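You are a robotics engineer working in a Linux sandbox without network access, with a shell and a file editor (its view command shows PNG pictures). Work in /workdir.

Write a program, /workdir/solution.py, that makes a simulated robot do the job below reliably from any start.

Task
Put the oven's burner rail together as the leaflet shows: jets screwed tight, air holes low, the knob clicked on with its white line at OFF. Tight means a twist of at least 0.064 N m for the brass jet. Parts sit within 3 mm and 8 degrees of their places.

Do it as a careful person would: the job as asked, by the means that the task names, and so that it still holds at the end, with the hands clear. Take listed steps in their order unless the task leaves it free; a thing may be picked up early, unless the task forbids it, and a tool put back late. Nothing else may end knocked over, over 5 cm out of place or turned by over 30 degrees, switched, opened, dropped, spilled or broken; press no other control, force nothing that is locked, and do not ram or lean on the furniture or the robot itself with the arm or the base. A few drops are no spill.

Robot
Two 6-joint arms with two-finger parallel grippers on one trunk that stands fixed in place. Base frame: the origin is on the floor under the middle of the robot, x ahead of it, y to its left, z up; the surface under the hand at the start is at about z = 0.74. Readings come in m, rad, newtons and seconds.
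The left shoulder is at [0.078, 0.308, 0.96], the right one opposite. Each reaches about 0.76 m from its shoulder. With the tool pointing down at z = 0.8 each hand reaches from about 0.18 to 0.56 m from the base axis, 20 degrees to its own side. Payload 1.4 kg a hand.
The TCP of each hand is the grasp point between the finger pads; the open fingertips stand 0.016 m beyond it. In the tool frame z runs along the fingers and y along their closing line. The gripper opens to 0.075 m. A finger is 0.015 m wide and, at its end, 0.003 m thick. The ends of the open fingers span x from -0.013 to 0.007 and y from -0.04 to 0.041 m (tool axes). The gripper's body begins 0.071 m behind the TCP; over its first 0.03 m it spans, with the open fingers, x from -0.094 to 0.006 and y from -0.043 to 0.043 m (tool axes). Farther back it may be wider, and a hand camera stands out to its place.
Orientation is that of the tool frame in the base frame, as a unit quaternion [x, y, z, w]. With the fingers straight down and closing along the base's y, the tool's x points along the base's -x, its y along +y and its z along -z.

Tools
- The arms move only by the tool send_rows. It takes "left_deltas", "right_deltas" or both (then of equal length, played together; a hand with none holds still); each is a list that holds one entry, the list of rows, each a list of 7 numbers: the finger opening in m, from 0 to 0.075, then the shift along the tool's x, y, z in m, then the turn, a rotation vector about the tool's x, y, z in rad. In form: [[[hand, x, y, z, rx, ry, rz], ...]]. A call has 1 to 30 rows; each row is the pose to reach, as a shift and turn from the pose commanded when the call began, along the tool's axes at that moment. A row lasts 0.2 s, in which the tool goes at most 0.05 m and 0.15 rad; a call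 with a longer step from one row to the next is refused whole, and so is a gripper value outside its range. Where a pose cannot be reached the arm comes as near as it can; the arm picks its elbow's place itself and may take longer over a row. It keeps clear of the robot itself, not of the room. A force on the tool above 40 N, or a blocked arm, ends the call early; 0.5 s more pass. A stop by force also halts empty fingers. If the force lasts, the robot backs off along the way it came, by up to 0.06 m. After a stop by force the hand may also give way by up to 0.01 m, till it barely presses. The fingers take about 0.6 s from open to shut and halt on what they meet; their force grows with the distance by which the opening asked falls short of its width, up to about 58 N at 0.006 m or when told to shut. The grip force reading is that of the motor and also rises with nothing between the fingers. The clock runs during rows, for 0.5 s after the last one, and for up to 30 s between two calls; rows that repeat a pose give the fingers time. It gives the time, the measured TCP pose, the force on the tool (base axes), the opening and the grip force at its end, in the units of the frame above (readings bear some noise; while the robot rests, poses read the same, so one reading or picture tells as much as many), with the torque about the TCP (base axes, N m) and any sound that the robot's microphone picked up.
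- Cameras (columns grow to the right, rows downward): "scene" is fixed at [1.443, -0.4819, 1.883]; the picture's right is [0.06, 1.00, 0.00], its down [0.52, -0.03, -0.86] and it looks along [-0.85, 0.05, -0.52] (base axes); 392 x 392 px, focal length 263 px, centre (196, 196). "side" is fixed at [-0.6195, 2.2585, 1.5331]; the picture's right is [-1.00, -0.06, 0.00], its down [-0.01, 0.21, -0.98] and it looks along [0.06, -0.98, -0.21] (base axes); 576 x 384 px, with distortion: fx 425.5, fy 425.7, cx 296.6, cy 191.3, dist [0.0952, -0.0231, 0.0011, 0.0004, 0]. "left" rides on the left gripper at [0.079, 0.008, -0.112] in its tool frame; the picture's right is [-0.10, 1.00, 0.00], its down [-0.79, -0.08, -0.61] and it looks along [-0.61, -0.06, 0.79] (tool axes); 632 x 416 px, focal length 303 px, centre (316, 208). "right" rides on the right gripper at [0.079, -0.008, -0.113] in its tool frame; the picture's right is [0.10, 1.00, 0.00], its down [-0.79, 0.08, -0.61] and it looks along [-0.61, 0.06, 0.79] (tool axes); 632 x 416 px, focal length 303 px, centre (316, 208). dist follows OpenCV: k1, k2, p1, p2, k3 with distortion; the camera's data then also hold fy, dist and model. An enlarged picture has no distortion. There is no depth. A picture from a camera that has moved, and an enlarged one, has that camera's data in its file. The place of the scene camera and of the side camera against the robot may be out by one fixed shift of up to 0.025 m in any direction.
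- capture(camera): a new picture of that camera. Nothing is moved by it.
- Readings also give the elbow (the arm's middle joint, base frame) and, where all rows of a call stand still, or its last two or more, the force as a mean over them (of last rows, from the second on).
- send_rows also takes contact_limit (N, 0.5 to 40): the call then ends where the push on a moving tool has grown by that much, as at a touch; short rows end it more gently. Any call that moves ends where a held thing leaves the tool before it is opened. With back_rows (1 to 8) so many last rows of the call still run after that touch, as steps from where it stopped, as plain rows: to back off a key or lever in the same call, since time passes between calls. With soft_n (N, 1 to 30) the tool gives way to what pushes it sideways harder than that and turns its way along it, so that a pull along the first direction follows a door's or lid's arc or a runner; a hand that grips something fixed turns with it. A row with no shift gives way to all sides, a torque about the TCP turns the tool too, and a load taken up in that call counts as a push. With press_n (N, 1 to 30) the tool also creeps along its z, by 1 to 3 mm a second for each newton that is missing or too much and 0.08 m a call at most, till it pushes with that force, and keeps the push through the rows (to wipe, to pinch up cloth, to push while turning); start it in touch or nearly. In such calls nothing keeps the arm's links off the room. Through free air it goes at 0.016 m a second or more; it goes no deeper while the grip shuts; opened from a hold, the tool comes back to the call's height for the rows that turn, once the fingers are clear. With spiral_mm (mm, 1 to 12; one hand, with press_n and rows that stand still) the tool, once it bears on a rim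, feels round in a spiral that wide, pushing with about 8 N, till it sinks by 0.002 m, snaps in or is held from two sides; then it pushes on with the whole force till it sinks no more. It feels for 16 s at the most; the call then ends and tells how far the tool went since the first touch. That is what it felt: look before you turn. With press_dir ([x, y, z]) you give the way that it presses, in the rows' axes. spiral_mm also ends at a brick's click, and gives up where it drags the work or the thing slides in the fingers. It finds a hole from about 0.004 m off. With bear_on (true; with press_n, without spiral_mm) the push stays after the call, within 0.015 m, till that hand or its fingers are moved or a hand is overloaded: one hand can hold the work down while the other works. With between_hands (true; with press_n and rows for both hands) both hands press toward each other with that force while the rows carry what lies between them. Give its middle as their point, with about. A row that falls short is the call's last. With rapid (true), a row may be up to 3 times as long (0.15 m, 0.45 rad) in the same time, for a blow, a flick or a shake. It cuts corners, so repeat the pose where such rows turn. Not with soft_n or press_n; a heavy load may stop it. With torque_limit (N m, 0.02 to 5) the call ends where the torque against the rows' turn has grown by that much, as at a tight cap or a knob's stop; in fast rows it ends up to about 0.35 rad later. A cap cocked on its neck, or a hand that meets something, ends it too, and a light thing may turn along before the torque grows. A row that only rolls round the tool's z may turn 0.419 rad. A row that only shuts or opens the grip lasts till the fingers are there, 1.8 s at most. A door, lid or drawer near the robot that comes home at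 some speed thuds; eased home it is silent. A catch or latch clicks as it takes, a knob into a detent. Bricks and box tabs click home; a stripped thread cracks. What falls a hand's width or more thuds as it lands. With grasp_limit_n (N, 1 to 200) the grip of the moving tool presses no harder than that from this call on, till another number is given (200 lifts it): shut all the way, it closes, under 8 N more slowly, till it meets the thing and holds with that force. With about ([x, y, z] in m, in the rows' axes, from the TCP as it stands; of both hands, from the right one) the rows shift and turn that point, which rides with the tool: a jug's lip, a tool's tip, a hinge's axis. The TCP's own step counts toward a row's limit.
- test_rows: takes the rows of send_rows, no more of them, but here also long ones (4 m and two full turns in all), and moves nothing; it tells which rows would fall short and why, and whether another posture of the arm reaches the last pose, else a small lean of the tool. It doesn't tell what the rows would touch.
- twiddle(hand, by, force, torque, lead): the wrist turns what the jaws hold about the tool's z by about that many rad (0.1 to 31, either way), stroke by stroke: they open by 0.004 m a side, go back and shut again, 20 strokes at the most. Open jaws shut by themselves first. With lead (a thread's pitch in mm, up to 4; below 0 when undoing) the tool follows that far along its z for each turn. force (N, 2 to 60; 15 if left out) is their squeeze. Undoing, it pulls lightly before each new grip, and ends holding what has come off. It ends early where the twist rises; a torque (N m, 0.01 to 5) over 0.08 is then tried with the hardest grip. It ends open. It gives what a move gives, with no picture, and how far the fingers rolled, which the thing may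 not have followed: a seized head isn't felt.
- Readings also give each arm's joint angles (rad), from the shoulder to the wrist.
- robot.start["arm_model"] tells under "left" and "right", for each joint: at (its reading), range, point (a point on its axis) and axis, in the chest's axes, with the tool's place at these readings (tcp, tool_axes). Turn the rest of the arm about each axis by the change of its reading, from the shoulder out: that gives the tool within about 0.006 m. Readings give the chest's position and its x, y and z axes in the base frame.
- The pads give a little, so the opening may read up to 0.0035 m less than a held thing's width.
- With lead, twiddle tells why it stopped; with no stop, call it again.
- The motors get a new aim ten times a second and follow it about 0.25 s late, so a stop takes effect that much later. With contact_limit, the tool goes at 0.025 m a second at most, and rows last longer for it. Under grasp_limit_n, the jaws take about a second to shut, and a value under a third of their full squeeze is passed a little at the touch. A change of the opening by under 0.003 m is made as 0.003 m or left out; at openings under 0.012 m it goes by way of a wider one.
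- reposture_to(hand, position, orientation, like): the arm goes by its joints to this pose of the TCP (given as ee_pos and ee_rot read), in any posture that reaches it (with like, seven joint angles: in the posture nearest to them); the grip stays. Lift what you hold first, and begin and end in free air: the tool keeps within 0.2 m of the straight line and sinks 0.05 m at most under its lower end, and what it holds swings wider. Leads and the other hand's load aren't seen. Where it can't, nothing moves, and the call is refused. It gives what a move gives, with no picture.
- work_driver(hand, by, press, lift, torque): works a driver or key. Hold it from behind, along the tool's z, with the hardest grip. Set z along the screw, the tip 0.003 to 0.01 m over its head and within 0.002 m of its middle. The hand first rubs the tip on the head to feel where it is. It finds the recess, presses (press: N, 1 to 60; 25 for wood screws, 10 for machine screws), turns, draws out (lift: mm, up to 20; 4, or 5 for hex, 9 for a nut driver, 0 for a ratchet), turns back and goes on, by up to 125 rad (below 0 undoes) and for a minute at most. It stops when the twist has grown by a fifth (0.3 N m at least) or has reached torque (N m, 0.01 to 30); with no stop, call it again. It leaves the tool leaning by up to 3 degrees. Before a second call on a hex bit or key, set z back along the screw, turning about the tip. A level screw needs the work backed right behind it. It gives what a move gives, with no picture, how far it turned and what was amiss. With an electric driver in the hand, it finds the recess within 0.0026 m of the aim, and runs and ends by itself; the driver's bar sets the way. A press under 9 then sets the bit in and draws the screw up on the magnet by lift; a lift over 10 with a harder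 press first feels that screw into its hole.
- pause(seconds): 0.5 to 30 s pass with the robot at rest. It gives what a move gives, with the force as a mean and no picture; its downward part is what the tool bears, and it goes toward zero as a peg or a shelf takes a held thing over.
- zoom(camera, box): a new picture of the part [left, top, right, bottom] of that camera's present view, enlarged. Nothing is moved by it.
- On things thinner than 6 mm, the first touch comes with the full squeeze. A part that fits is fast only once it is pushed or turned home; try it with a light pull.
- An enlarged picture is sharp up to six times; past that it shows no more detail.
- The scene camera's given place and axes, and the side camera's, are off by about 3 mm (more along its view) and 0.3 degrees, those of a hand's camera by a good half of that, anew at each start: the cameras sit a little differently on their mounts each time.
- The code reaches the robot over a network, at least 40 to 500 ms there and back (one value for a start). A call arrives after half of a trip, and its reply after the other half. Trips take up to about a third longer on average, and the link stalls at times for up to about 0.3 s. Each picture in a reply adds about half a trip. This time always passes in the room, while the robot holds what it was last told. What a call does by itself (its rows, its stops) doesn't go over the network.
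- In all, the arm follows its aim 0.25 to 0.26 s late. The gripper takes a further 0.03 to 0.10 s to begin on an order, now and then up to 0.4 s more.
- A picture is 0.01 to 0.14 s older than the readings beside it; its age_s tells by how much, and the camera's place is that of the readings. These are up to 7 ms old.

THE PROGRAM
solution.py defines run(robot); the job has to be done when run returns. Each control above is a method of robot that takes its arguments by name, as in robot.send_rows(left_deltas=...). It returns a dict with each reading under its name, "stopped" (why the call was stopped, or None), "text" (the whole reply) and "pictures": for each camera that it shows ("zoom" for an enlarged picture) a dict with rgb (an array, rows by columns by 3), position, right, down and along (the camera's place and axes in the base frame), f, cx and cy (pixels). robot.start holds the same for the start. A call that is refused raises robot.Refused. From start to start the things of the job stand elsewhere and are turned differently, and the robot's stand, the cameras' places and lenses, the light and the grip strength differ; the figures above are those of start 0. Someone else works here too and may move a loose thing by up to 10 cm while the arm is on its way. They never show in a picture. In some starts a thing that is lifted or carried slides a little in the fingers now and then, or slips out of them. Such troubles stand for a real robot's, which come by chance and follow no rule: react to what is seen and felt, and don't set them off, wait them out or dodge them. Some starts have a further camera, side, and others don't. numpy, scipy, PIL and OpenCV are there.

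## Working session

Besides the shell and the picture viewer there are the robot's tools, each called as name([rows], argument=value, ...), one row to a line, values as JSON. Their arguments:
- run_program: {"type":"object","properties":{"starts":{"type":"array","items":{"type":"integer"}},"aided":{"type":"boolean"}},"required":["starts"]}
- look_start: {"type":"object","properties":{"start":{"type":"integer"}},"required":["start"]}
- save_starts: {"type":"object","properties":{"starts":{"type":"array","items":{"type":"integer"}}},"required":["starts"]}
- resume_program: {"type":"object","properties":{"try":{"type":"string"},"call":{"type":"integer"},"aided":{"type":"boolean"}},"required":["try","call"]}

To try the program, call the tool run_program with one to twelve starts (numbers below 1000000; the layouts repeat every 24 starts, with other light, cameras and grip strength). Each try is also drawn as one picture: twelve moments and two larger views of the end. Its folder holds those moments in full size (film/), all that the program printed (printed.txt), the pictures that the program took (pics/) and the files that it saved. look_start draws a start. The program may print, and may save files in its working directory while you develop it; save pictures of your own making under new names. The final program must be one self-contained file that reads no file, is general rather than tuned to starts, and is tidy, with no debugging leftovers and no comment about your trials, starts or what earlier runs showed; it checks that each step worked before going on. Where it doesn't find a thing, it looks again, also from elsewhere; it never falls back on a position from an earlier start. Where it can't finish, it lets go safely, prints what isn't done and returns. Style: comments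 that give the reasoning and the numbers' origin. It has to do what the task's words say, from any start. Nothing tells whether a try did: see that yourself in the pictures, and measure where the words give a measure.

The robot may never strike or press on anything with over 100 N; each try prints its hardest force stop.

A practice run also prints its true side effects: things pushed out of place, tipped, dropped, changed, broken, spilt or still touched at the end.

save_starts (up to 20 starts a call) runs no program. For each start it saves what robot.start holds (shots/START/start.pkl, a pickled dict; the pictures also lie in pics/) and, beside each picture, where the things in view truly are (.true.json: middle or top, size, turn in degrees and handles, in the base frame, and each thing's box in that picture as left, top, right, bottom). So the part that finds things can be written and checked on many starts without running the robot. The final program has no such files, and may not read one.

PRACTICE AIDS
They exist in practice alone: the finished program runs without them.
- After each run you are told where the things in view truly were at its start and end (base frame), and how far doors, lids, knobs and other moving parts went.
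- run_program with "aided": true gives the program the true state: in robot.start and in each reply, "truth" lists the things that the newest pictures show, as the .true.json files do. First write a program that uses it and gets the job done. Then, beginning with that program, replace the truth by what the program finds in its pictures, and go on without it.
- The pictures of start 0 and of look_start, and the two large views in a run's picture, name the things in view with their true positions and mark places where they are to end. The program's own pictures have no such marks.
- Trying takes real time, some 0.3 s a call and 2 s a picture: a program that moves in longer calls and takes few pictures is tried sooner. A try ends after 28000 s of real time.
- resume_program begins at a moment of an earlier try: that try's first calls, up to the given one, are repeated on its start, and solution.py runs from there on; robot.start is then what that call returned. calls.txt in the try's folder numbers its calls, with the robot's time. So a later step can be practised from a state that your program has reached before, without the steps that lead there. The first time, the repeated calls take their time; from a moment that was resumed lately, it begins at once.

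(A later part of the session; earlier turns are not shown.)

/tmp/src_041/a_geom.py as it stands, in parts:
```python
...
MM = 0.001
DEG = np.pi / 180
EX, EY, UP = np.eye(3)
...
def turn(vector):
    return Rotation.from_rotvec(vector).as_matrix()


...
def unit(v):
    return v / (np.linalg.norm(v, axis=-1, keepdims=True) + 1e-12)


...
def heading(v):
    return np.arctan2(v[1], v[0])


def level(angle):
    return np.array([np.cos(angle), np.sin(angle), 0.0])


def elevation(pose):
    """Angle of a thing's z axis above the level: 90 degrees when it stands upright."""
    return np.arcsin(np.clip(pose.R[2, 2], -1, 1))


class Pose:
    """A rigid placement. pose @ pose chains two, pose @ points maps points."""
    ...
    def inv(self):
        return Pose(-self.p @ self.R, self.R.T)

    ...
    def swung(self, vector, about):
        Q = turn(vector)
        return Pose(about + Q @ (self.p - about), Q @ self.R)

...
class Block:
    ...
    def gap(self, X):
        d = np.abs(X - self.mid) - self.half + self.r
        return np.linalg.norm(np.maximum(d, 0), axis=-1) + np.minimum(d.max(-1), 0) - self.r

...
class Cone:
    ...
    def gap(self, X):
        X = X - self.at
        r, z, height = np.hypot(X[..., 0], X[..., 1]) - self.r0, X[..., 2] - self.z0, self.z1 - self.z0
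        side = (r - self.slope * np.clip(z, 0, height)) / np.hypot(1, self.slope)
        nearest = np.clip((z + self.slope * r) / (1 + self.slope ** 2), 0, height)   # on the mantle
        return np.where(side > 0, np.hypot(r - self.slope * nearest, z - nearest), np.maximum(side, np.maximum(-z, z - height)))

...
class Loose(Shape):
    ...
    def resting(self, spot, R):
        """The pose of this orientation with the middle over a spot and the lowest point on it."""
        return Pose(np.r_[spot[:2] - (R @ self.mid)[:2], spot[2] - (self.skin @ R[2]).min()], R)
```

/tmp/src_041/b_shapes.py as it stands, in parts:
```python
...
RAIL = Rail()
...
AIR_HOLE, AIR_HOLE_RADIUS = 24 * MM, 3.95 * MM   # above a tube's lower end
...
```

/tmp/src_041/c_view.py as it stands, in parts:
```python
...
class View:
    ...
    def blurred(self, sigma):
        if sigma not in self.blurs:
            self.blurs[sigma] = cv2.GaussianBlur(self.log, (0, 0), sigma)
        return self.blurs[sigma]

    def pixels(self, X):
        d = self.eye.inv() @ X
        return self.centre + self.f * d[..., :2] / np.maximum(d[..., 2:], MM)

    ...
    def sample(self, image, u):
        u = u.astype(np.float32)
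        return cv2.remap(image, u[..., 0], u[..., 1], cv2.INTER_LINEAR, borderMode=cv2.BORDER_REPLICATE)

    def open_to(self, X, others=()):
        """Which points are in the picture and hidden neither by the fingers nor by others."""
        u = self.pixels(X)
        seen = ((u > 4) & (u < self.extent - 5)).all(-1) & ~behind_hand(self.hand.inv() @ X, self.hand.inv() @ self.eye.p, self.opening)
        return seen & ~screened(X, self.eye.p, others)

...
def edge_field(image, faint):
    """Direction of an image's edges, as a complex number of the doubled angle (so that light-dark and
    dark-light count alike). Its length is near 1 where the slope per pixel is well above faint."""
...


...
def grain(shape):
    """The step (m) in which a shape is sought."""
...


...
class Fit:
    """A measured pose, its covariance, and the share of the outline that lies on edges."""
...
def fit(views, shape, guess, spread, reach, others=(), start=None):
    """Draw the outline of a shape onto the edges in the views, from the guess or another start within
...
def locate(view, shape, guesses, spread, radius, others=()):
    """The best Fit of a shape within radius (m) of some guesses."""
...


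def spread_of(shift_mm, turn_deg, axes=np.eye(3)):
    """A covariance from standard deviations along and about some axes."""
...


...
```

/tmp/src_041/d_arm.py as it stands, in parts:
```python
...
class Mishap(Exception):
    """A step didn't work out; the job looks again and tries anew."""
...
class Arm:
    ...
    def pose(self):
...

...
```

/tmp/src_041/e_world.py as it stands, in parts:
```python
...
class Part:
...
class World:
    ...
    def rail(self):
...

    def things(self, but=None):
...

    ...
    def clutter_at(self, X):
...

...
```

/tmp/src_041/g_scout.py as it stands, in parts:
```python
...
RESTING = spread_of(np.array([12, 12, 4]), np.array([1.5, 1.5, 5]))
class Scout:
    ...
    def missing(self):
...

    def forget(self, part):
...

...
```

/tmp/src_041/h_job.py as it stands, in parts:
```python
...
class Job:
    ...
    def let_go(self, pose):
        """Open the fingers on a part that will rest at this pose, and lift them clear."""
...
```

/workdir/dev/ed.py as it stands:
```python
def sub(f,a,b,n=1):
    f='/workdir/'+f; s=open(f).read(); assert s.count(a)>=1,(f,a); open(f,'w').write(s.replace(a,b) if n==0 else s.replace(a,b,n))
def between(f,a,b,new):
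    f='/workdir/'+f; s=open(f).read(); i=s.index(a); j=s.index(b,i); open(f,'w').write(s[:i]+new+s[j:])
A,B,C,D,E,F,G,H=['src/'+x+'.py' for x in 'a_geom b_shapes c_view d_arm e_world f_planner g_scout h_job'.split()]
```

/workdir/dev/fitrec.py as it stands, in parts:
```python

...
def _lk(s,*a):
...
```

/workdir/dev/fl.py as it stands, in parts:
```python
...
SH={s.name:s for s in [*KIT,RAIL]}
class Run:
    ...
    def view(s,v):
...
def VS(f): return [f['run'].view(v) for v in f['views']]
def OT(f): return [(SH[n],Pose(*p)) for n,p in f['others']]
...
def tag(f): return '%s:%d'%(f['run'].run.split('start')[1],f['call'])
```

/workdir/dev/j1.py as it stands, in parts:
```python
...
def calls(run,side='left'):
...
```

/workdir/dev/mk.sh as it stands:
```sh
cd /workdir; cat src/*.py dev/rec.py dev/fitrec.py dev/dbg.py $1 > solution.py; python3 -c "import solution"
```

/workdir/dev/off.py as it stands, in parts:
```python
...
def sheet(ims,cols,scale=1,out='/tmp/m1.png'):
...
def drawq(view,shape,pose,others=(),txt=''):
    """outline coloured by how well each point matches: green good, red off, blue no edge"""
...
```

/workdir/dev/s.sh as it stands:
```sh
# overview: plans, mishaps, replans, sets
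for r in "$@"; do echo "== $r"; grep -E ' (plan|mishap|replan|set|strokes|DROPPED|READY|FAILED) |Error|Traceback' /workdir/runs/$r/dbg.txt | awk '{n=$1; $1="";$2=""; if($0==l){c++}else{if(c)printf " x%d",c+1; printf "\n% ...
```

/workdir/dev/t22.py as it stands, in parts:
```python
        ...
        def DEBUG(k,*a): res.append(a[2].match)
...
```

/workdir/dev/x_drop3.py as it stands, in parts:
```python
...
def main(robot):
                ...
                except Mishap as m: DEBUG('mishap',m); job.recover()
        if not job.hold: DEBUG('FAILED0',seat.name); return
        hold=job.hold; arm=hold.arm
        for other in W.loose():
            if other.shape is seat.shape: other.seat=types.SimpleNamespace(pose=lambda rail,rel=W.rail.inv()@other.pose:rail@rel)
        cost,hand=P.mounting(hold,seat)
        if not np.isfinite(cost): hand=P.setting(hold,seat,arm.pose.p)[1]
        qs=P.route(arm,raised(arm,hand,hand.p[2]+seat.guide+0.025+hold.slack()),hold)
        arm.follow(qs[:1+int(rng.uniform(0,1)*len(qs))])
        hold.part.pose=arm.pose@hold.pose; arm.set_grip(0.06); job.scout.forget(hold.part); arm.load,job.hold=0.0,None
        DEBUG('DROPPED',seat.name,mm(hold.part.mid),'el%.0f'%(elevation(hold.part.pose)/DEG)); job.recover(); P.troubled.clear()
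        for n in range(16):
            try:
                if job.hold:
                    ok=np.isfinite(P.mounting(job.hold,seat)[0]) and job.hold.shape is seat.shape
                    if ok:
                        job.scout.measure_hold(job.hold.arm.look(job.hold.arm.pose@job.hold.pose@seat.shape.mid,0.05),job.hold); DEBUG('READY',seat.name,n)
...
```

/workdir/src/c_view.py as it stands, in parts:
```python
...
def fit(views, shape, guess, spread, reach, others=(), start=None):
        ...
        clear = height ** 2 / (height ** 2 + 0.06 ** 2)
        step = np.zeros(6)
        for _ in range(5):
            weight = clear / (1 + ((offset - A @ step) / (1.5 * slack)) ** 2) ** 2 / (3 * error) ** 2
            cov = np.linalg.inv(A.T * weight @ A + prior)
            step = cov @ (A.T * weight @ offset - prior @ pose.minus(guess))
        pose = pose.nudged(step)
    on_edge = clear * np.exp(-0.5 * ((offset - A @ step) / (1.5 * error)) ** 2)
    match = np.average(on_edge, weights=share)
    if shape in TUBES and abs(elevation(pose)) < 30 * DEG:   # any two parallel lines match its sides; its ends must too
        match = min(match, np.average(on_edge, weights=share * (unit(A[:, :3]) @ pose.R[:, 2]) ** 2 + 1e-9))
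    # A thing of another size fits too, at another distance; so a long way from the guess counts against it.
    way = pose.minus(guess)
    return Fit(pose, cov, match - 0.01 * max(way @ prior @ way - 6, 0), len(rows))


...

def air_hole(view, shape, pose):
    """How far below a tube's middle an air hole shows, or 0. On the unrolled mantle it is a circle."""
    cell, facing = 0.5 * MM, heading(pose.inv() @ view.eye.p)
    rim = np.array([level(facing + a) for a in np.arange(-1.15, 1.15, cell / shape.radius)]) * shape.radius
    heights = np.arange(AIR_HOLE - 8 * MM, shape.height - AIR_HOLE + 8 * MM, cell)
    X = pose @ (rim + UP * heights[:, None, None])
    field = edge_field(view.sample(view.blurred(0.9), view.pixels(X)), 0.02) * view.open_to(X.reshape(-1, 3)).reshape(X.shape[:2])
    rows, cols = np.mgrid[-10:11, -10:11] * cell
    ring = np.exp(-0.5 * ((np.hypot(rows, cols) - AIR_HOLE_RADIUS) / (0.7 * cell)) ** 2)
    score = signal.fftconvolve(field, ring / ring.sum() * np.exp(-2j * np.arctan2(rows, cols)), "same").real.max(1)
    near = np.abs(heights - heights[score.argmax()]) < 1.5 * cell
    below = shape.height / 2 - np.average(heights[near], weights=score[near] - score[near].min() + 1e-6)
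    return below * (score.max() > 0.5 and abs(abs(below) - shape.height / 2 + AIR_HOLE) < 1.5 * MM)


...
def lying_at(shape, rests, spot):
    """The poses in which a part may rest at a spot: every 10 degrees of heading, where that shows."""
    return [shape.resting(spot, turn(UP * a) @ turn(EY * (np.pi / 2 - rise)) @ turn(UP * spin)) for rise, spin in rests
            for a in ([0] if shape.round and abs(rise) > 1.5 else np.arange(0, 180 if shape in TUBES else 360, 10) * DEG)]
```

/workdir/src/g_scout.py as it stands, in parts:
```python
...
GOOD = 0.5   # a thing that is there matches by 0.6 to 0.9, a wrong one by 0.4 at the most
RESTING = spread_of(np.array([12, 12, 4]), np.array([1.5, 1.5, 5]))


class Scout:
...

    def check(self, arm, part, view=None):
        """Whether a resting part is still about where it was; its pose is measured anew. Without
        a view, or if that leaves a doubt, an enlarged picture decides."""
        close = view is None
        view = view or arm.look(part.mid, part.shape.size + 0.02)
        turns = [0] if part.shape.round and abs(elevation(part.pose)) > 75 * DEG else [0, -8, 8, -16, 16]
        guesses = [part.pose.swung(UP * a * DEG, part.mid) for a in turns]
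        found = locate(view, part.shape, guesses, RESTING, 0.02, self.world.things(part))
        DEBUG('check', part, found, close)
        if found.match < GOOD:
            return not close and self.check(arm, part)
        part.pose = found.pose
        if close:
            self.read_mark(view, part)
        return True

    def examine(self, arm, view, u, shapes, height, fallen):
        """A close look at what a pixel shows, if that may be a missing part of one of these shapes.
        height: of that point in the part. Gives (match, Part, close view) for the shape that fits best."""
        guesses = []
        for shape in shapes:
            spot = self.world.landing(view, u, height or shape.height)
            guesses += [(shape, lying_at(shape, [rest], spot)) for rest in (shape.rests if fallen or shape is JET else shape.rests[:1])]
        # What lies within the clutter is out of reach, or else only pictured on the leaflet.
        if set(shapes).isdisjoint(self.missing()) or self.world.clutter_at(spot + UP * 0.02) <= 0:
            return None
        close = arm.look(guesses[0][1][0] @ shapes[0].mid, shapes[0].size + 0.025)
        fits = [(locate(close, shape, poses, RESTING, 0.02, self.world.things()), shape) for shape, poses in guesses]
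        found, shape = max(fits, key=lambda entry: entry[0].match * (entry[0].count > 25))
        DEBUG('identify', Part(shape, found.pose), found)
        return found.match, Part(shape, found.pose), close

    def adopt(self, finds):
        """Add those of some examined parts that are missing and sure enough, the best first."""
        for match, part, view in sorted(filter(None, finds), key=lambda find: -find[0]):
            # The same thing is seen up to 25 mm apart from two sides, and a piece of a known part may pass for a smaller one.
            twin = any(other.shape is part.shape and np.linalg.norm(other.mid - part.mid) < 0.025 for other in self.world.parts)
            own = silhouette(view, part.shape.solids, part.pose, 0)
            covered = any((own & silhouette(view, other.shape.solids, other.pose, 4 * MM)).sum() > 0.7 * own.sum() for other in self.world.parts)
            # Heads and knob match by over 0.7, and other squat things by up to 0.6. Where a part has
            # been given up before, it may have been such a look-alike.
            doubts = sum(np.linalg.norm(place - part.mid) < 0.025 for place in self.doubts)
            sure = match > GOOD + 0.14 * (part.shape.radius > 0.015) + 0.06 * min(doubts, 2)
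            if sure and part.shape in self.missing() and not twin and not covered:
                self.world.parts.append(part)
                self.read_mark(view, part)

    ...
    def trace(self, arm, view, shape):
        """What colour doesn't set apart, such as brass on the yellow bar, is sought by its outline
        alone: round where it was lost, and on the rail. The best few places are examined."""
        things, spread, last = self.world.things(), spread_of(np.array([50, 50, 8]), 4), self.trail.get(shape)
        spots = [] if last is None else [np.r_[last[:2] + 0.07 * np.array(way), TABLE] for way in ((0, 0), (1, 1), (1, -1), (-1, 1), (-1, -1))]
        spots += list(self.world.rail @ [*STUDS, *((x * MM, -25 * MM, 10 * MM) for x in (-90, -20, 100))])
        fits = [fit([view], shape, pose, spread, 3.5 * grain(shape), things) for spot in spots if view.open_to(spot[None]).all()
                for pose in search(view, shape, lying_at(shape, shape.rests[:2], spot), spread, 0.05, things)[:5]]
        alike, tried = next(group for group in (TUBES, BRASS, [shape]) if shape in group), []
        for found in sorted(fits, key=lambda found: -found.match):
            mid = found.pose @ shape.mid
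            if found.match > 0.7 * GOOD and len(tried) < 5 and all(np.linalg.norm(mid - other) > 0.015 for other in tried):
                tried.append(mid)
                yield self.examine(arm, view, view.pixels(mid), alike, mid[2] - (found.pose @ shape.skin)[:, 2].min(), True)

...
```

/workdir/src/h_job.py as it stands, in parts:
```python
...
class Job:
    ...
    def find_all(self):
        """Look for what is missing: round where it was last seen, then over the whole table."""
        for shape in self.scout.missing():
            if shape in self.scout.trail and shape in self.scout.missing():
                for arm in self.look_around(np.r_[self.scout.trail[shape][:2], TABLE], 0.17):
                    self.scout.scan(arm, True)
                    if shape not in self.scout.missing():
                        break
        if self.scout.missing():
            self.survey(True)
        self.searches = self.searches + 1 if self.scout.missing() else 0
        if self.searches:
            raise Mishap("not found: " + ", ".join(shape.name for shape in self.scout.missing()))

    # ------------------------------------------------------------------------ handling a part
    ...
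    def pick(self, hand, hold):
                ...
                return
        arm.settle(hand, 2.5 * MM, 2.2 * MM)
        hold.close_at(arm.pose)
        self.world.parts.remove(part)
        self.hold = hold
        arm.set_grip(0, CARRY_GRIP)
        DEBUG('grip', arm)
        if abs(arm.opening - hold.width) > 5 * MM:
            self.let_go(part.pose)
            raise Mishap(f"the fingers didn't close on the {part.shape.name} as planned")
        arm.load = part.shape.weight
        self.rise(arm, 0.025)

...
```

```bash
cd /workdir; export OMP_NUM_THREADS=1; cat > /tmp/e.py <<'EOF'
exec(open('/workdir/dev/ed.py').read())
sub(C,'''    match = np.average(on_edge, weights=share)
    if shape in TUBES and abs(elevation(pose)) < 30 * DEG:   # any two parallel lines match its sides; its ends must too
        match = min(match, np.average(on_edge, weights=share * (unit(A[:, :3]) @ pose.R[:, 2]) ** 2 + 1e-9))
''','')
sub(C,"return Fit(pose, cov, match - 0.01","return Fit(pose, cov, np.average(on_edge, weights=share) - 0.01")
sub(C,'''def air_hole(view, shape, pose):
    """How far below a tube's middle an air hole shows, or 0. On the unrolled mantle it is a circle."""
    cell, facing = 0.5 * MM, heading(pose.inv() @ view.eye.p)
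    rim = np.array([level(facing + a) for a in np.arange(-1.15, 1.15, cell / shape.radius)]) * shape.radius
    heights = np.arange(AIR_HOLE - 8 * MM, shape.height - AIR_HOLE + 8 * MM, cell)
    X = pose @ (rim + UP * heights[:, None, None])
    field = edge_field(view.sample(view.blurred(0.9), view.pixels(X)), 0.02) * view.open_to(X.reshape(-1, 3)).reshape(X.shape[:2])
''','''def mantle(view, shape, pose, heights, cell, others=()):
    """The near side of a tube unrolled into a picture with a row for each height, and where that is in view."""
    facing = heading(pose.inv() @ view.eye.p)
    rim = np.array([level(facing + a) for a in np.arange(-1.15, 1.15, cell / shape.radius)]) * shape.radius
    X = pose @ (rim + UP * heights[:, None, None])
    return view.sample(view.blurred(0.9), view.pixels(X)), view.open_to(X.reshape(-1, 3), others).reshape(X.shape[:2])


def vetted(view, shape, found, others):
    """A Fit with its match corrected if it is a lying tube's. Steel mirrors the wood, which blurs that outline,
    while any two parallel lines fit it. What marks it are streaks that run along it and stop at both its ends."""
    if shape not in TUBES or abs(elevation(found.pose)) > 45 * DEG:
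        return found
    image, seen = mantle(view, shape, found.pose, np.arange(-6 * MM, shape.height + 6.5 * MM, MM), MM, others)
    grey = np.ma.array(image.mean(-1), mask=~seen)[9:-9]
    along, across = np.abs(grey[3:] - grey[:-3]).mean(), np.abs(grey[:, 3:] - grey[:, :-3]).mean()
    steps = [np.ma.array(np.linalg.norm(image[a] - image[b], axis=1), mask=~(seen[a] & seen[b])).mean() for a, b in ((1, 11), (-2, -12))]
    # On real ones, grey changes at least twice as fast across as along, and colour by 0.3 or more at an end.
    streaked = seen.mean() > 0.2 and across > 1.6 * along + 0.015 and all(np.ma.filled(step, 1) > 0.22 for step in steps)
    return Fit(found.pose, found.cov, (found.match + 0.1) * bool(streaked), found.count)


def air_hole(view, shape, pose):
    """How far below a tube's middle an air hole shows, or 0. On the unrolled mantle it is a circle."""
    cell = 0.5 * MM
    heights = np.arange(AIR_HOLE - 8 * MM, shape.height - AIR_HOLE + 8 * MM, cell)
    image, seen = mantle(view, shape, pose, heights, cell)
    field = edge_field(image, 0.02) * seen
''')
sub(C,'''    """The poses in which a part may rest at a spot: every 10 degrees of heading, where that shows."""
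    return [shape.resting(spot, turn(UP * a) @ turn(EY * (np.pi / 2 - rise)) @ turn(UP * spin)) for rise, spin in rests
            for a in ([0] if shape.round and abs(rise) > 1.5 else np.arange(0, 180 if shape in TUBES else 360, 10) * DEG)]
''','''    """The poses in which a part may rest at a spot, in 36 headings where that shows."""
    headings = np.arange(36) * (5 if shape in TUBES else 10) * DEG
    return [shape.resting(spot, turn(UP * a) @ turn(EY * (np.pi / 2 - rise)) @ turn(UP * spin)) for rise, spin in rests
            for a in ([0] if shape.round and abs(rise) > 1.5 else headings)]
''')
sub(G,"RESTING = spread_of(np.array([12, 12, 4]), np.array([1.5, 1.5, 5]))\n","")
sub(G,'''    def check(self, arm, part, view=None):''','''    def locate_resting(self, view, shape, guesses, others):
        """A Fit of a part near guesses of how it rests. One that has fallen against the rail may lean on it."""
        leans = abs(elevation(guesses[0])) < 75 * DEG and RAIL.gap(self.world.rail.inv() @ guesses[0] @ shape.mid) < shape.size
        spread = spread_of(np.array([12, 12, 4]), np.array([7, 7, 5] if leans else [1.5, 1.5, 5]))
        return vetted(view, shape, locate(view, shape, guesses, spread, 0.02, others), others)

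    def check(self, arm, part, view=None):''')
sub(G,'''        turns = [0] if part.shape.round and abs(elevation(part.pose)) > 75 * DEG else [0, -8, 8, -16, 16]
        guesses = [part.pose.swung(UP * a * DEG, part.mid) for a in turns]
        found = locate(view, part.shape, guesses, RESTING, 0.02, self.world.things(part))
''','''        turns = [0] if part.shape.round and abs(elevation(part.pose)) > 75 * DEG else range(-16, 17, 4 if part.shape in TUBES else 8)
        found = self.locate_resting(view, part.shape, [part.pose.swung(UP * a * DEG, part.mid) for a in turns], self.world.things(part))
''')
sub(G,'''        fits = [(locate(close, shape, poses, RESTING, 0.02, self.world.things()), shape) for shape, poses in guesses]
        found, shape = max(fits, key=lambda entry: entry[0].match * (entry[0].count > 25))
        DEBUG('identify', Part(shape, found.pose), found)
        return found.match, Part(shape, found.pose), close
''','''        finds = []
        for shape, poses in guesses:
            found = self.locate_resting(close, shape, poses, self.world.things())
            # A piece of an outline fits almost anywhere; a lying tube has to show both its ends.
            least = 0.95 if shape in TUBES and abs(elevation(found.pose)) < 45 * DEG else 0.5
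            whole = found.count > 25 and close.open_to(found.pose @ shape.skin).mean() > least
            finds.append((found.match * whole, Part(shape, found.pose), close))
        DEBUG('identify', *(lambda f: (f[1], Fit(f[1].pose, None, f[0])))(max(finds, key=lambda find: find[0])))
        return max(finds, key=lambda find: find[0])
''')
sub(G,"0.06 * min(doubts, 2)","0.06 * doubts")
sub(G,'''        fits = [fit([view], shape, pose, spread, 3.5 * grain(shape), things) for spot in spots if view.open_to(spot[None]).all()
                for pose''','''        fits = [vetted(view, shape, fit([view], shape, pose, spread, 3.5 * grain(shape), things), things)
                for spot in spots if view.open_to(spot[None]).all()
                for pose''')
sub(H,'''        if self.searches:
            raise''','''        if self.searches:
            self.scout.doubts.clear()
            raise''')
sub(H,'''            self.let_go(part.pose)
            raise Mishap(f"the fingers''','''            self.scout.forget(self.let_go(part.pose))
            raise Mishap(f"the fingers''')
EOF
python3 /tmp/e.py; cat > dev/t45.py <<'EOF'
exec(open('/workdir/dev/fl.py').read())
res=collections.defaultdict(list)
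for run in sys.argv[1:]:
    R=Run(run)
    for f in R.fits:
        if 'tube' not in f['shape'] or f['by'] not in('identify','examine','check','trace'): continue
        shape=SH[f['shape']]; pose=Pose(*f['pose']); mid=pose@shape.mid
        if abs(pose.R[2,2])>.5 or f['match']<.2: continue
        T=[t for l in R.calls[max(1,f['call']-12):f['call']+1] if l[2] for t in l[2].get('truth',[]) if 'tube' in t['name']]
        near=[t for t in T if np.linalg.norm((t['centre']-mid)[:2])<.032 and 45<t.get('tilt',0)<135]
        lab=2 if any(t['name']==shape.name for t in near) else 1 if near else 0
        if f['by']=='trace' and lab==0 and f['match']<.4: continue
        v=VS(f)[0]; F=fit([v],shape,pose,spread_of(1,1),MM,OT(f)); G=vetted(v,shape,F,OT(f))
        whole=v.open_to(F.pose@shape.skin).mean()>.95 or f['by']=='check'
        res[f['by']=='trace',lab].append((tag(f)+f['by'][0],F.match,G.match*whole))
for k in sorted(res):
    r=res[k]; print(k,len(r),'raw>.5:',sum(x[1]>.5 for x in r),'vetted>.5:',sum(x[2]>.5 for x in r))
    if not k[0]: print('   ',' '.join('%s=%.2f/%.2f'%x for x in r if (x[2]<=.5 and x[1]>.35 if k[1]==2 else x[2]>.5)))
EOF
(python3 dev/t45.py 041_start165 041_start166 041_start175 041_start179 040_start155 > /tmp/o1.txt 2>&1 &  python3 dev/t45.py 041_start168 041_start177 041_start172 040_start160 035_start94 > /tmp/o2.txt 2>&1; wait); cat /tmp/o1.txt /tmp/o2.txt | cut -c1-900
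```

```text
(False, 0) 437 raw>.5: 188 vetted>.5: 10
    166:181e=0.40/0.50 166:193e=0.68/0.78 166:224e=0.47/0.57 166:290e=0.60/0.70 166:290e=0.54/0.64 166:399e=0.81/0.91 175:181e=0.70/0.80 155:513c=0.56/0.66 155:794c=0.73/0.83 155:803c=0.76/0.86
(False, 1) 14 raw>.5: 6 vetted>.5: 7
    175:109e=0.43/0.53 175:119e=0.50/0.60 175:128e=0.83/0.93 175:140e=0.46/0.56 175:141e=0.46/0.56 175:151e=0.83/0.93 175:153e=0.82/0.92
(False, 2) 43 raw>.5: 40 vetted>.5: 39
    166:180e=0.42/0.00 166:418e=0.38/0.00 155:582i=0.62/0.00 155:585c=0.63/0.00
(True, 0) 318 raw>.5: 194 vetted>.5: 15
(True, 2) 53 raw>.5: 9 vetted>.5: 10
(False, 0) 396 raw>.5: 129 vetted>.5: 5
    168:314e=0.53/0.63 168:332e=0.41/0.51 168:353e=0.57/0.67 177:74e=0.57/0.67 177:109e=0.47/0.57
(False, 1) 16 raw>.5: 8 vetted>.5: 1
    172:112e=0.63/0.73
(False, 2) 43 raw>.5: 29 vetted>.5: 34
    168:283e=0.36/0.00 168:305e=0.37/0.00 168:347e=0.35/0.45 177:115e=0.81/0.00 177:116e=0.84/0.00
(True, 0) 194 raw>.5: 128 vetted>.5: 5
(True, 2) 70 raw>.5: 9 vetted>.5: 11
```

```bash
cd /workdir; export OMP_NUM_THREADS=1; cat > dev/t46.py <<'EOF'
exec(open('/workdir/dev/fl.py').read())
ims=[]
for a in sys.argv[3:]:
    run,cs=a.split(':'); R=Run(run)
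    for c in cs.split(','):
        fs=[f for f in R.fits if f['call']==int(c[:-1]) and f['shape'][0]==c[-1] and f['by']!='trace' and abs(f['pose'][1][2,2])<.5]
        f=max(fs,key=lambda f:f['match']); v=VS(f)[0]
        ims.append(drawq(v,SH[f['shape']],Pose(*f['pose']),OT(f),'%s %s %.2f'%(tag(f),f['shape'][:5],f['match'])))
sheet(ims,int(sys.argv[1]),float(sys.argv[2]))
EOF
python3 dev/t46.py 4 0.6 041_start175:109l,128l,128s,181l 041_start166:193l,290l,399l 041_start168:314s,353l 041_start177:74s,115l 041_start172:112l
```

```text
(no output)
```

View /tmp/m1.png

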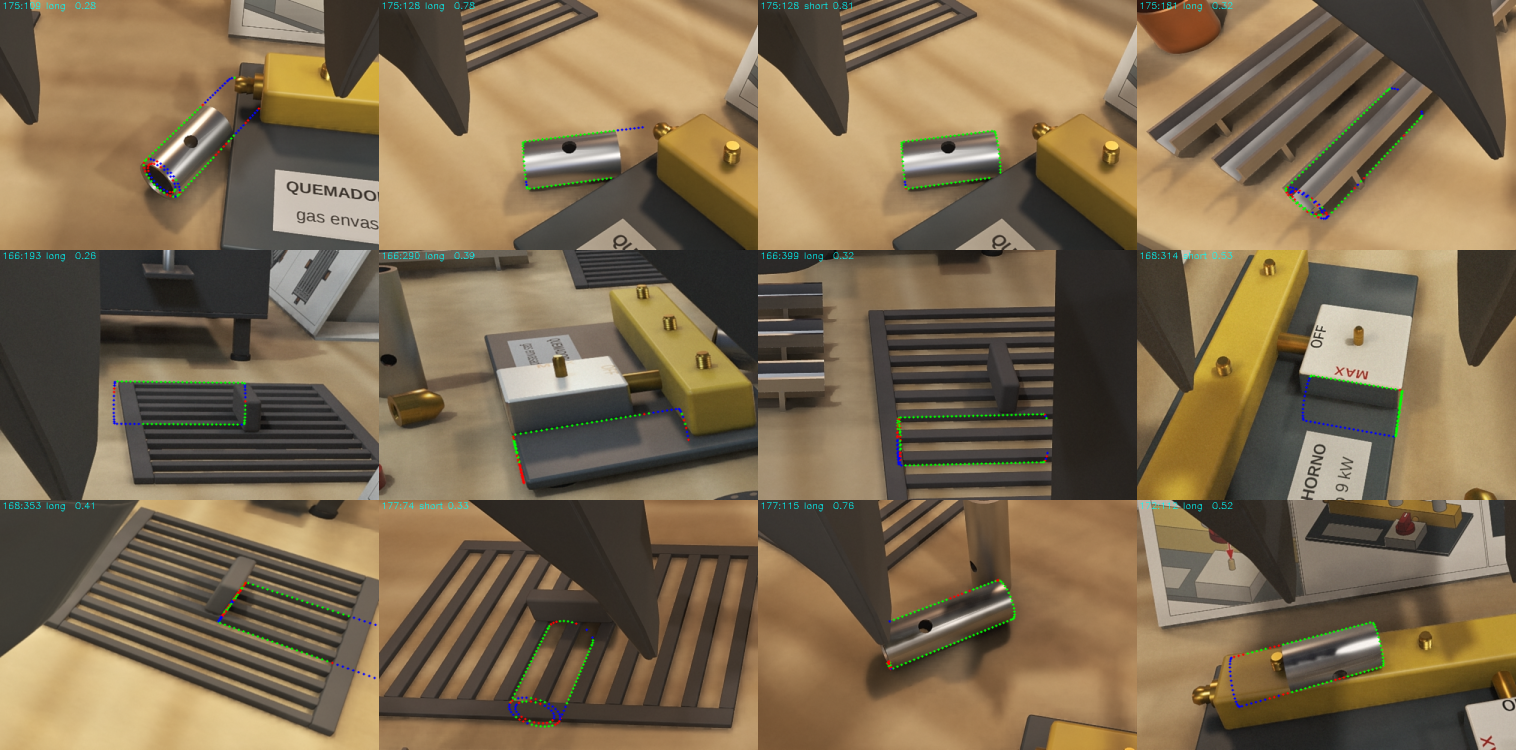

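```bash
cd /workdir; export OMP_NUM_THREADS=1; cat > /tmp/e.py <<'EOF'
exec(open('/workdir/dev/ed.py').read())
sub(G,'''        # What lies within the clutter is out of reach, or else only pictured on the leaflet.
        if set(shapes).isdisjoint(self.missing()) or self.world.clutter_at(spot + UP * 0.02) <= 0:
''','''        # What lies within the clutter is out of reach, or else a piece of it, or only pictured on the leaflet.
        if set(shapes).isdisjoint(self.missing()) or self.world.clutter_at(spot + UP * 0.02) <= 0:
''')
sub(G,'''            finds.append((found.match * whole, Part(shape, found.pose), close))
''','''            part = Part(shape, found.pose)
            finds.append((found.match * (whole and self.world.clutter_at(part.mid) > 0), part, close))
''')
EOF
python3 /tmp/e.py; sed -i 's/^        arm.follow(qs\[:1+int(rng.uniform(0,1)\*len(qs))\])/        with contextlib.suppress(Mishap): arm.follow(qs[:1+int(rng.uniform(0,1)*len(qs))])/' dev/x_drop3.py; grep -n suppress dev/x_drop3.py; sh dev/mk.sh dev/x_drop3.py; rm -rf /tmp/src_042; cp -r src /tmp/src_042
```

```text
18:        with contextlib.suppress(Mishap): arm.follow(qs[:1+int(rng.uniform(0,1)*len(qs))])
```

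run_program(starts=[166,168,170,180,182,183,185,187], aided=true)

```text
start 166: the program ran to its end; ended at 651 s after 271 calls; force stops 0; side effects: none; picture: runs/042_start166/film.png
truly, at the start (base frame, m): burner rail middle [0.549, 0.167, 0.763], turned -87.0 degrees; long mixer tube middle [0.378, 0.473, 0.777], turned 163.0 degrees; large burner head middle [0.571, -0.085, 0.753], turned 50.0 degrees; short mixer tube middle [0.405, 0.338, 0.765], turned 57.0 degrees; small burner head middle [0.381, -0.138, 0.753], turned -119.0 degrees; long mixer tube middle [0.434, 0.22, 0.777], turned -95.0 degrees; large burner head middle [0.422, -0.021, 0.753], turned 158.0 degrees; brass jet middle [0.35, 0.136, 0.749], turned 169.0 degrees; brass jet middle [0.446, 0.162, 0.749], turned 20.0 degrees; brass jet middle [0.399, 0.176, 0.749], turned 100.0 degrees; gas knob middle [0.418, 0.077, 0.753], turned -172.0 degrees; grill bar middle [0.415, 0.555, 0.75], turned -90.0 degrees; grill bar middle [0.415, 0.605, 0.75], turned -90.0 degrees; grill bar middle [0.415, 0.655, 0.75], turned -90.0 degrees; grease cup middle [0.4, 0.75, 0.758], turned -90.0 degrees
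truly, at the end (base frame, m): burner rail middle [0.549, 0.167, 0.763], turned -87.0 degrees; long mixer tube middle [0.371, 0.44, 0.777], turned -11.0 degrees; large burner head middle [0.571, -0.085, 0.753], turned 50.0 degrees; short mixer tube middle [0.398, 0.342, 0.765], turned -179.0 degrees; small burner head middle [0.381, -0.138, 0.753], turned -119.0 degrees; long mixer tube middle [0.434, 0.22, 0.777], turned -95.0 degrees; large burner head middle [0.422, -0.021, 0.753], turned 158.0 degrees; brass jet middle [0.454, 0.401, 0.751], turned -121.0 degrees; brass jet middle [0.446, 0.162, 0.749], turned 20.0 degrees; brass jet middle [0.399, 0.176, 0.749], turned 100.0 degrees; gas knob middle [0.418, 0.077, 0.753], turned -172.0 degrees; grill bar middle [0.415, 0.555, 0.75], turned -90.0 degrees; grill bar middle [0.415, 0.605, 0.75], turned -90.0 degrees; coal grate middle [0.611, 0.555, 0.751], turned -90.0 degrees; grill bar middle [0.415, 0.655, 0.75], turned -90.0 degrees; leaflet middle [0.743, 0.197, 0.873], turned -88.0 degrees
mem 409 mishaps 1 wall 937 cpu 196

start 168: the program ran to its end; ended at 852 s after 296 calls; force stops 0; side effects: none; picture: runs/042_start168/film.png
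truly, at the start (base frame, m): burner rail middle [0.495, 0.022, 0.763], turned -95.0 degrees; long mixer tube middle [0.425, 0.328, 0.777], turned -103.0 degrees; large burner head middle [0.506, -0.181, 0.753], turned -34.0 degrees; short mixer tube middle [0.314, 0.103, 0.765], turned 172.0 degrees; small burner head middle [0.32, -0.107, 0.753], turned -139.0 degrees; long mixer tube middle [0.334, 0.275, 0.777], turned 107.0 degrees; large burner head middle [0.424, -0.285, 0.753], turned 118.0 degrees; brass jet middle [0.387, 0.069, 0.749], turned -63.0 degrees; brass jet middle [0.334, 0.005, 0.749], turned 71.0 degrees; brass jet middle [0.369, 0.113, 0.749], turned 5.0 degrees; gas knob middle [0.25, 0.064, 0.753], turned -151.0 degrees; leaflet middle [0.704, 0.081, 0.873], turned -94.0 degrees; grill bar middle [0.365, 0.455, 0.75], turned -90.0 degrees
truly, at the end (base frame, m): burner rail middle [0.495, 0.022, 0.763], turned -95.0 degrees; long mixer tube middle [0.42, 0.307, 0.777], turned -148.0 degrees; large burner head middle [0.506, -0.181, 0.753], turned -34.0 degrees; short mixer tube middle [0.384, 0.21, 0.765], turned -148.0 degrees; small burner head middle [0.32, -0.107, 0.753], turned -139.0 degrees; long mixer tube middle [0.334, 0.275, 0.777], turned 107.0 degrees; large burner head middle [0.424, -0.285, 0.753], turned 118.0 degrees; brass jet middle [0.387, 0.069, 0.749], turned -63.0 degrees; brass jet middle [0.373, -0.03, 0.751], turned 152.0 degrees; brass jet middle [0.369, 0.113, 0.749], turned 5.0 degrees; gas knob middle [0.25, 0.064, 0.753], turned -151.0 degrees; grill bar middle [0.365, 0.505, 0.75], turned -90.0 degrees; grill bar middle [0.365, 0.555, 0.75], turned -90.0 degrees; grill bar middle [0.365, 0.455, 0.75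], turned -90.0 degrees; grease cup middle [0.35, 0.65, 0.758], turned -90.0 degrees; grease gutter middle [0.285, 0.75, 0.748], turned -90.0 degrees
mem 407 mishaps 0 wall 1222 cpu 327

start 170: the program ran to its end; ended at 576 s after 264 calls; force stops 0; side effects: ob jet1 on the floor; picture: runs/042_start170/film.png
truly, at the start (base frame, m): burner rail middle [0.517, 0.227, 0.763], turned 94.0 degrees; long mixer tube middle [0.299, 0.429, 0.777], turned 148.0 degrees; large burner head middle [0.29, 0.089, 0.753], turned 145.0 degrees; short mixer tube middle [0.28, 0.488, 0.765], turned 53.0 degrees; small burner head middle [0.482, 0.006, 0.753], turned 94.0 degrees; long mixer tube middle [0.396, 0.255, 0.777], turned -140.0 degrees; large burner head middle [0.358, -0.028, 0.753], turned -64.0 degrees; brass jet middle [0.357, 0.393, 0.749], turned 46.0 degrees; brass jet middle [0.292, 0.342, 0.749], turned -95.0 degrees; brass jet middle [0.291, 0.287, 0.749], turned 46.0 degrees; gas knob middle [0.342, 0.173, 0.753], turned -155.0 degrees
truly, at the end (base frame, m): burner rail middle [0.517, 0.227, 0.763], turned 94.0 degrees; long mixer tube middle [0.3, 0.43, 0.777], turned 147.0 degrees; large burner head middle [0.29, 0.089, 0.753], turned 145.0 degrees; short mixer tube middle [0.431, 0.423, 0.765], turned -35.0 degrees; small burner head middle [0.482, 0.006, 0.753], turned 94.0 degrees; long mixer tube middle [0.37, 0.303, 0.777], turned 106.0 degrees; large burner head middle [0.358, -0.028, 0.753], turned -64.0 degrees; brass jet middle [0.392, 0.083, 0.751], turned 77.0 degrees; brass jet middle [0.291, 0.287, 0.749], turned 46.0 degrees; gas knob middle [0.342, 0.173, 0.753], turned -155.0 degrees; leaflet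 middle [0.709, 0.2, 0.873], turned -91.0 degrees
mem 436 mishaps 0 wall 852 cpu 179

start 180: the program ran to its end; ended at 411 s after 199 calls; force stops 0; side effects: none; picture: runs/042_start180/film.png
truly, at the start (base frame, m): burner rail middle [0.491, 0.23, 0.763], turned -94.0 degrees; long mixer tube middle [0.4, 0.489, 0.777], turned -141.0 degrees; large burner head middle [0.509, -0.154, 0.753], turned 4.0 degrees; short mixer tube middle [0.33, 0.151, 0.765], turned 77.0 degrees; small burner head middle [0.386, -0.095, 0.753], turned 31.0 degrees; long mixer tube middle [0.296, 0.396, 0.777], turned 50.0 degrees; large burner head middle [0.311, -0.008, 0.753], turned -93.0 degrees; brass jet middle [0.303, 0.33, 0.749], turned 110.0 degrees; brass jet middle [0.347, 0.095, 0.749], turned 89.0 degrees; brass jet middle [0.345, 0.208, 0.749], turned -151.0 degrees; gas knob middle [0.273, 0.117, 0.753], turned 12.0 degrees; leaflet middle [0.718, 0.15, 0.873], turned -91.0 degrees
truly, at the end (base frame, m): burner rail middle [0.491, 0.23, 0.763], turned -94.0 degrees; long mixer tube middle [0.405, 0.459, 0.777], turned -145.0 degrees; large burner head middle [0.509, -0.154, 0.753], turned 4.0 degrees; short mixer tube middle [0.363, 0.281, 0.765], turned 44.0 degrees; small burner head middle [0.386, -0.095, 0.753], turned 31.0 degrees; long mixer tube middle [0.296, 0.396, 0.777], turned 50.0 degrees; large burner head middle [0.311, -0.008, 0.753], turned -93.0 degrees; brass jet middle [0.381, 0.041, 0.751], turned 133.0 degrees; gas knob middle [0.273, 0.117, 0.753], turned 12.0 degrees; leaflet middle [0.718, 0.15, 0.873], turned -91.0 degrees
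mem 407 mishaps 0 wall 589 cpu 97

start 182: the program ran to its end; ended at 526 s after 235 calls; force stops 0; side effects: none; picture: runs/042_start182/film.png
truly, at the start (base frame, m): burner rail middle [0.45, 0.215, 0.763], turned -91.0 degrees; long mixer tube middle [0.397, 0.456, 0.777], turned -22.0 degrees; large burner head middle [0.279, -0.063, 0.753], turned -166.0 degrees; short mixer tube middle [0.34, 0.141, 0.765], turned -93.0 degrees; small burner head middle [0.317, -0.156, 0.753], turned 19.0 degrees; long mixer tube middle [0.224, 0.279, 0.777], turned -70.0 degrees; large burner head middle [0.484, -0.061, 0.753], turned 62.0 degrees; brass jet middle [0.347, 0.393, 0.749], turned -2.0 degrees; brass jet middle [0.302, 0.243, 0.749], turned -7.0 degrees; brass jet middle [0.348, 0.226, 0.749], turned -136.0 degrees; gas knob middle [0.246, 0.137, 0.753], turned -61.0 degrees; leaflet middle [0.651, 0.2, 0.873], turned -88.0 degrees
truly, at the end (base frame, m): burner rail middle [0.45, 0.215, 0.763], turned -91.0 degrees; long mixer tube middle [0.433, 0.433, 0.777], turned -30.0 degrees; large burner head middle [0.279, -0.063, 0.753], turned -166.0 degrees; short mixer tube middle [0.352, 0.011, 0.765], turned -44.0 degrees; small burner head middle [0.317, -0.156, 0.753], turned 19.0 degrees; long mixer tube middle [0.224, 0.279, 0.777], turned -70.0 degrees; large burner head middle [0.484, -0.061, 0.753], turned 62.0 degrees; brass jet middle [0.347, 0.393, 0.749], turned -2.0 degrees; brass jet middle [0.302, 0.243, 0.749], turned -7.0 degrees; brass jet middle [0.338, 0.328, 0.751], turned -166.0 degrees; gas knob middle [0.246, 0.137, 0.753], turned -61.0 degrees; grill bar middle [0.315, 0.605, 0.75], turned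 -90.0 degrees; coal grate middle [0.511, 0.605, 0.751], turned -90.0 degrees; grill bar middle [0.315, 0.655, 0.75], turned -90.0 degrees; leaflet middle [0.651, 0.2, 0.873], turned -88.0 degrees; grill bar middle [0.315, 0.705, 0.75], turned -90.0 degrees
mem 412 mishaps 0 wall 714 cpu 116

start 183: the program ran to its end; ended at 918 s after 377 calls; force stops 0; side effects: none; picture: runs/042_start183/film.png
truly, at the start (base frame, m): burner rail middle [0.562, 0.027, 0.763], turned -84.0 degrees; long mixer tube middle [0.307, 0.118, 0.777], turned 69.0 degrees; large burner head middle [0.431, -0.128, 0.753], turned -15.0 degrees; short mixer tube middle [0.452, 0.406, 0.765], turned -29.0 degrees; small burner head middle [0.593, -0.198, 0.753], turned 78.0 degrees; long mixer tube middle [0.354, 0.263, 0.777], turned -16.0 degrees; large burner head middle [0.351, -0.003, 0.753], turned -143.0 degrees; brass jet middle [0.506, 0.261, 0.749], turned 56.0 degrees; brass jet middle [0.424, 0.073, 0.749], turned 89.0 degrees; brass jet middle [0.448, -0.006, 0.749], turned -151.0 degrees; gas knob middle [0.342, -0.108, 0.753], turned -37.0 degrees; grill bar middle [0.415, 0.505, 0.75], turned -90.0 degrees; grill bar middle [0.415, 0.555, 0.75], turned -90.0 degrees; grill bar middle [0.415, 0.605, 0.75], turned -90.0 degrees; grease cup middle [0.4, 0.7, 0.758], turned -90.0 degrees; coal grate middle [0.611, 0.505, 0.751], turned -90.0 degrees
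truly, at the end (base frame, m): burner rail middle [0.562, 0.027, 0.763], turned -84.0 degrees; long mixer tube middle [0.485, -0.006, 0.752], turned 1.0 degrees; large burner head middle [0.431, -0.128, 0.753], turned -15.0 degrees; short mixer tube middle [0.452, 0.406, 0.765], turned -29.0 degrees; small burner head middle [0.593, -0.198, 0.753], turned 78.0 degrees; long mixer tube middle [0.354, 0.263, 0.777], turned -16.0 degrees; large burner head middle [0.351, -0.003, 0.753], turned -143.0 degrees; brass jet middle [0.506, 0.261, 0.749], turned 56.0 degrees; brass jet middle [0.415, 0.143, 0.751], turned 68.0 degrees; brass jet middle [0.334, 0.101, 0.751], turned -109.0 degrees; gas knob middle [0.342, -0.108, 0.753], turned -37.0 degrees; leaflet middle [0.764, 0.101, 0.873], turned -89.0 degrees; grill bar middle [0.415, 0.505, 0.75], turned -90.0 degrees; coal grate middle [0.611, 0.505, 0.751], turned -90.0 degrees; grill bar middle [0.415, 0.555, 0.75], turned -90.0 degrees
mem 432 mishaps 6 wall 1491 cpu 477

start 185: the program ran to its end; ended at 686 s after 290 calls; force stops 1, the hardest at 40 N; side effects: none; picture: runs/042_start185/film.png
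truly, at the start (base frame, m): burner rail middle [0.609, 0.179, 0.763], turned -98.0 degrees; long mixer tube middle [0.683, 0.426, 0.777], turned 93.0 degrees; large burner head middle [0.453, -0.046, 0.753], turned -54.0 degrees; short mixer tube middle [0.558, 0.396, 0.765], turned -96.0 degrees; small burner head middle [0.377, 0.09, 0.753], turned 155.0 degrees; long mixer tube middle [0.443, 0.506, 0.777], turned 94.0 degrees; large burner head middle [0.598, -0.075, 0.753], turned 38.0 degrees; brass jet middle [0.415, 0.216, 0.749], turned -130.0 degrees; brass jet middle [0.472, 0.229, 0.749], turned 9.0 degrees; brass jet middle [0.489, 0.024, 0.751], turned -120.0 degrees; gas knob middle [0.49, 0.142, 0.753], turned 174.0 degrees
truly, at the end (base frame, m): burner rail middle [0.609, 0.179, 0.763], turned -98.0 degrees; long mixer tube middle [0.683, 0.426, 0.777], turned 93.0 degrees; large burner head middle [0.453, -0.046, 0.753], turned -54.0 degrees; short mixer tube middle [0.408, 0.319, 0.765], turned -30.0 degrees; small burner head middle [0.377, 0.09, 0.753], turned 155.0 degrees; long mixer tube middle [0.445, 0.398, 0.777], turned 30.0 degrees; large burner head middle [0.598, -0.075, 0.753], turned 38.0 degrees; brass jet middle [0.415, 0.216, 0.749], turned -130.0 degrees; brass jet middle [0.406, 0.161, 0.751], turned -166.0 degrees; gas knob middle [0.49, 0.142, 0.753], turned 174.0 degrees; leaflet middle [0.821, 0.222, 0.873], turned -90.0 degrees
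mem 409 mishaps 1 wall 958 cpu 178

start 187: the program ran to its end; ended at 757 s after 328 calls; force stops 0; side effects: none; picture: runs/042_start187/film.png
truly, at the start (base frame, m): burner rail middle [0.54, 0.251, 0.763], turned -82.0 degrees; long mixer tube middle [0.402, 0.507, 0.777], turned 33.0 degrees; large burner head middle [0.33, 0.333, 0.753], turned 162.0 degrees; short mixer tube middle [0.583, 0.462, 0.765], turned 56.0 degrees; small burner head middle [0.388, 0.065, 0.753], turned 68.0 degrees; long mixer tube middle [0.426, 0.457, 0.777], turned 158.0 degrees; large burner head middle [0.58, -0.025, 0.753], turned 113.0 degrees; brass jet middle [0.426, 0.278, 0.749], turned 52.0 degrees; brass jet middle [0.34, 0.25, 0.749], turned 126.0 degrees; brass jet middle [0.383, 0.197, 0.749], turned 175.0 degrees; gas knob middle [0.349, 0.152, 0.753], turned 83.0 degrees
truly, at the end (base frame, m): burner rail middle [0.54, 0.251, 0.763], turned -82.0 degrees; long mixer tube middle [0.406, 0.382, 0.777], turned -45.0 degrees; large burner head middle [0.33, 0.333, 0.753], turned 162.0 degrees; short mixer tube middle [0.367, 0.441, 0.765], turned 149.0 degrees; small burner head middle [0.388, 0.065, 0.753], turned 68.0 degrees; long mixer tube middle [0.426, 0.457, 0.777], turned 158.0 degrees; large burner head middle [0.58, -0.025, 0.753], turned 113.0 degrees; brass jet middle [0.426, 0.278, 0.749], turned 52.0 degrees; brass jet middle [0.428, 0.121, 0.751], turned 45.0 degrees; gas knob middle [0.349, 0.152, 0.753], turned 83.0 degrees; leaflet middle [0.745, 0.226, 0.873], turned -87.0 degrees
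mem 406 mishaps 4 wall 1123 cpu 232
```

```bash
cd /workdir; T=60 sh dev/s.sh 042_start183 042_start185 042_start187 | cut -c1-110; for r in 166 168 170 180 182; do echo $r $(grep -E ' (DROPPED|READY|FAILED|mishap) ' runs/042_start$r/dbg.txt | cut -d' ' -f1,3- | cut -c1-50 | tr '\n' ';'); done
```

```text
== 042_start183

43 plan R lomitu [306,116,807] az120 t35 w25
60 DROPPED last mixer tube [528,2,868] el86
66 plan L brje [435,-8,760] az34 t35 w18
71 replan [0. 0. 0.] [0. 0. 0.]
71 plan L brje [414,18,760] az29 t40 w18
85 set [330,104,760] az30 t-38 el90
94 plan L brje [417,80,759] az-91 t45 w18
105 set [408,149,763] az45 t-32 el90
115 mishap no hand can get at the long mixer tube x6
236 plan R lomitu [496,-51,790] az6 t20 w25
289 plan L lomitu [519,158,771] az5 t20 w25
316 plan L lomitu [494,154,778] az6 t20 w25
344 plan L lomitu [494,153,777] az5 t28 w25
371 plan L lomitu [495,153,778] az6 t20 w25
377 FAILED last mixer tube
== 042_start185

39 plan L lomitu [432,503,807] az30 t35 w25
52 DROPPED first mixer tube [650,255,896] el88
69 plan L lomitu [613,295,767] az-17 t52 w25
75 replan [0. 0. 0.] [0. 0. 0.]
85 plan L lomitu [547,269,772] az-52 t45 w25
97 plan L lomitu [547,269,770] az-52 t45 w25
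107 set [439,349,800] az90 t-45 el90
117 plan L lomitu [435,339,807] az-0 t35 w25
120 plan L lomitu [438,338,806] az-0 t35 w25
132 READY first mixer tube 6
132 set [436,396,805] az45 t35 el90
141 plan L shmitu [552,393,785] az45 t35 w25
153 DROPPED middle mixer tube [588,352,811] el90
160 plan L shmitu [575,298,772] az-104 t-32 w25
171 set [475,316,783] az30 t52 el90
181 plan L shmitu [473,318,787] az-0 t35 w25
193 READY middle mixer tube 3
193 set [396,323,785] az-45 t35 el90
202 plan L brje [496,28,760] az-0 t35 w18
214 DROPPED last jet [627,94,831] el89
219 plan L brje [618,132,797] az-30 t58 w18
227 mishap stopped in row 6 (L hand): the force on the tool passed its limit at 40 N (the readings a
228 plan L brje [623,136,797] az-75 t58 w18
238 set [396,14,758] az-120 t-32 el-0
248 plan L brje [395,21,764] az-121 t35 w18
260 set [395,12,760] az-120 t-38 el90
269 plan L brje [402,17,766] az-90 t35 w18
281 READY last jet 6
281 set [396,162,761] az-30 t28 el90
== 042_start187

42 plan L lomitu [399,497,808] az90 t28 w25
63 DROPPED last mixer tube [427,492,890] el89
69 plan L lomitu [508,461,761] az-21 t20 w25
81 set [415,377,765] az-15 t20 el0
90 plan L lomitu [387,383,762] az-15 t-32 w25
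103 set [352,427,770] az-45 t52 el90
113 plan L lomitu [357,421,806] az60 t28 w25
125 READY last mixer tube 5
125 set [396,378,806] az15 t28 el90
134 plan L shmitu [576,457,788] az15 t20 w25
150 DROPPED middle mixer tube [568,247,860] el90
159 mishap no hand can get at the short mixer tube x4
210 plan L shmitu [476,251,774] az-57 t20 w25
220 set [424,138,763] az-30 t20 el-0
229 plan L shmitu [407,149,763] az-31 t45 w25
239 set [418,134,786] az-105 t-38 el90
249 plan L shmitu [422,136,790] az-30 t20 w25
261 READY middle mixer tube 9
261 set [359,439,789] az30 t20 el90
270 plan L brje [373,192,760] az-8 t35 w18
282 DROPPED middle jet [388,191,802] el-2
287 plan L brje [390,182,760] az-2 t40 w18
297 set [419,194,762] az90 t-32 el90
306 plan L brje [418,183,762] az-15 t20 w18
319 READY middle jet 3
319 set [417,121,762] az-30 t20 el90
166 68 DROPPED first mixer tube [568.8,296.5,895.3] el;84 mishap stopped in row 3 (left hand): the held t;124 READY first mixer tube 4;145 DROPPED middle mixer tube [586.2,162.0,867.1] ;185 READY middle mixer tube 3;207 DROPPED first jet [358.3,260.6,783.3] el73;262 READY first jet 5;
168 70 DROPPED last mixer tube [535.5,200.6,864.6] el8;174 READY last mixer tube 9;198 DROPPED middle mixer tube [488.3,20.3,850.7] e;224 READY middle mixer tube 2;245 DROPPED last jet [341.4,-0.6,786.5] el73;287 READY last jet 3;
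170 58 DROPPED last mixer tube [461.3,298.4,870.0] el8;174 READY last mixer tube 5;198 DROPPED middle mixer tube [273.1,486.9,792.4] ;217 READY middle mixer tube 1;238 DROPPED middle jet [351.9,387.6,779.8] el-4;255 READY middle jet 1;
180 57 DROPPED first mixer tube [529.8,308.6,890.8] el;79 READY first mixer tube 1;100 DROPPED middle mixer tube [520.4,227.8,868.1] ;128 READY middle mixer tube 2;149 DROPPED middle jet [351.5,99.3,782.6] el11;190 READY middle jet 3;
182 57 DROPPED last mixer tube [482.5,293.0,858.6] el8;86 READY last mixer tube 2;107 DROPPED middle mixer tube [417.8,154.7,841.7] ;148 READY middle mixer tube 3;170 DROPPED first jet [381.4,389.2,830.8] el61;226 READY first jet 5;
```

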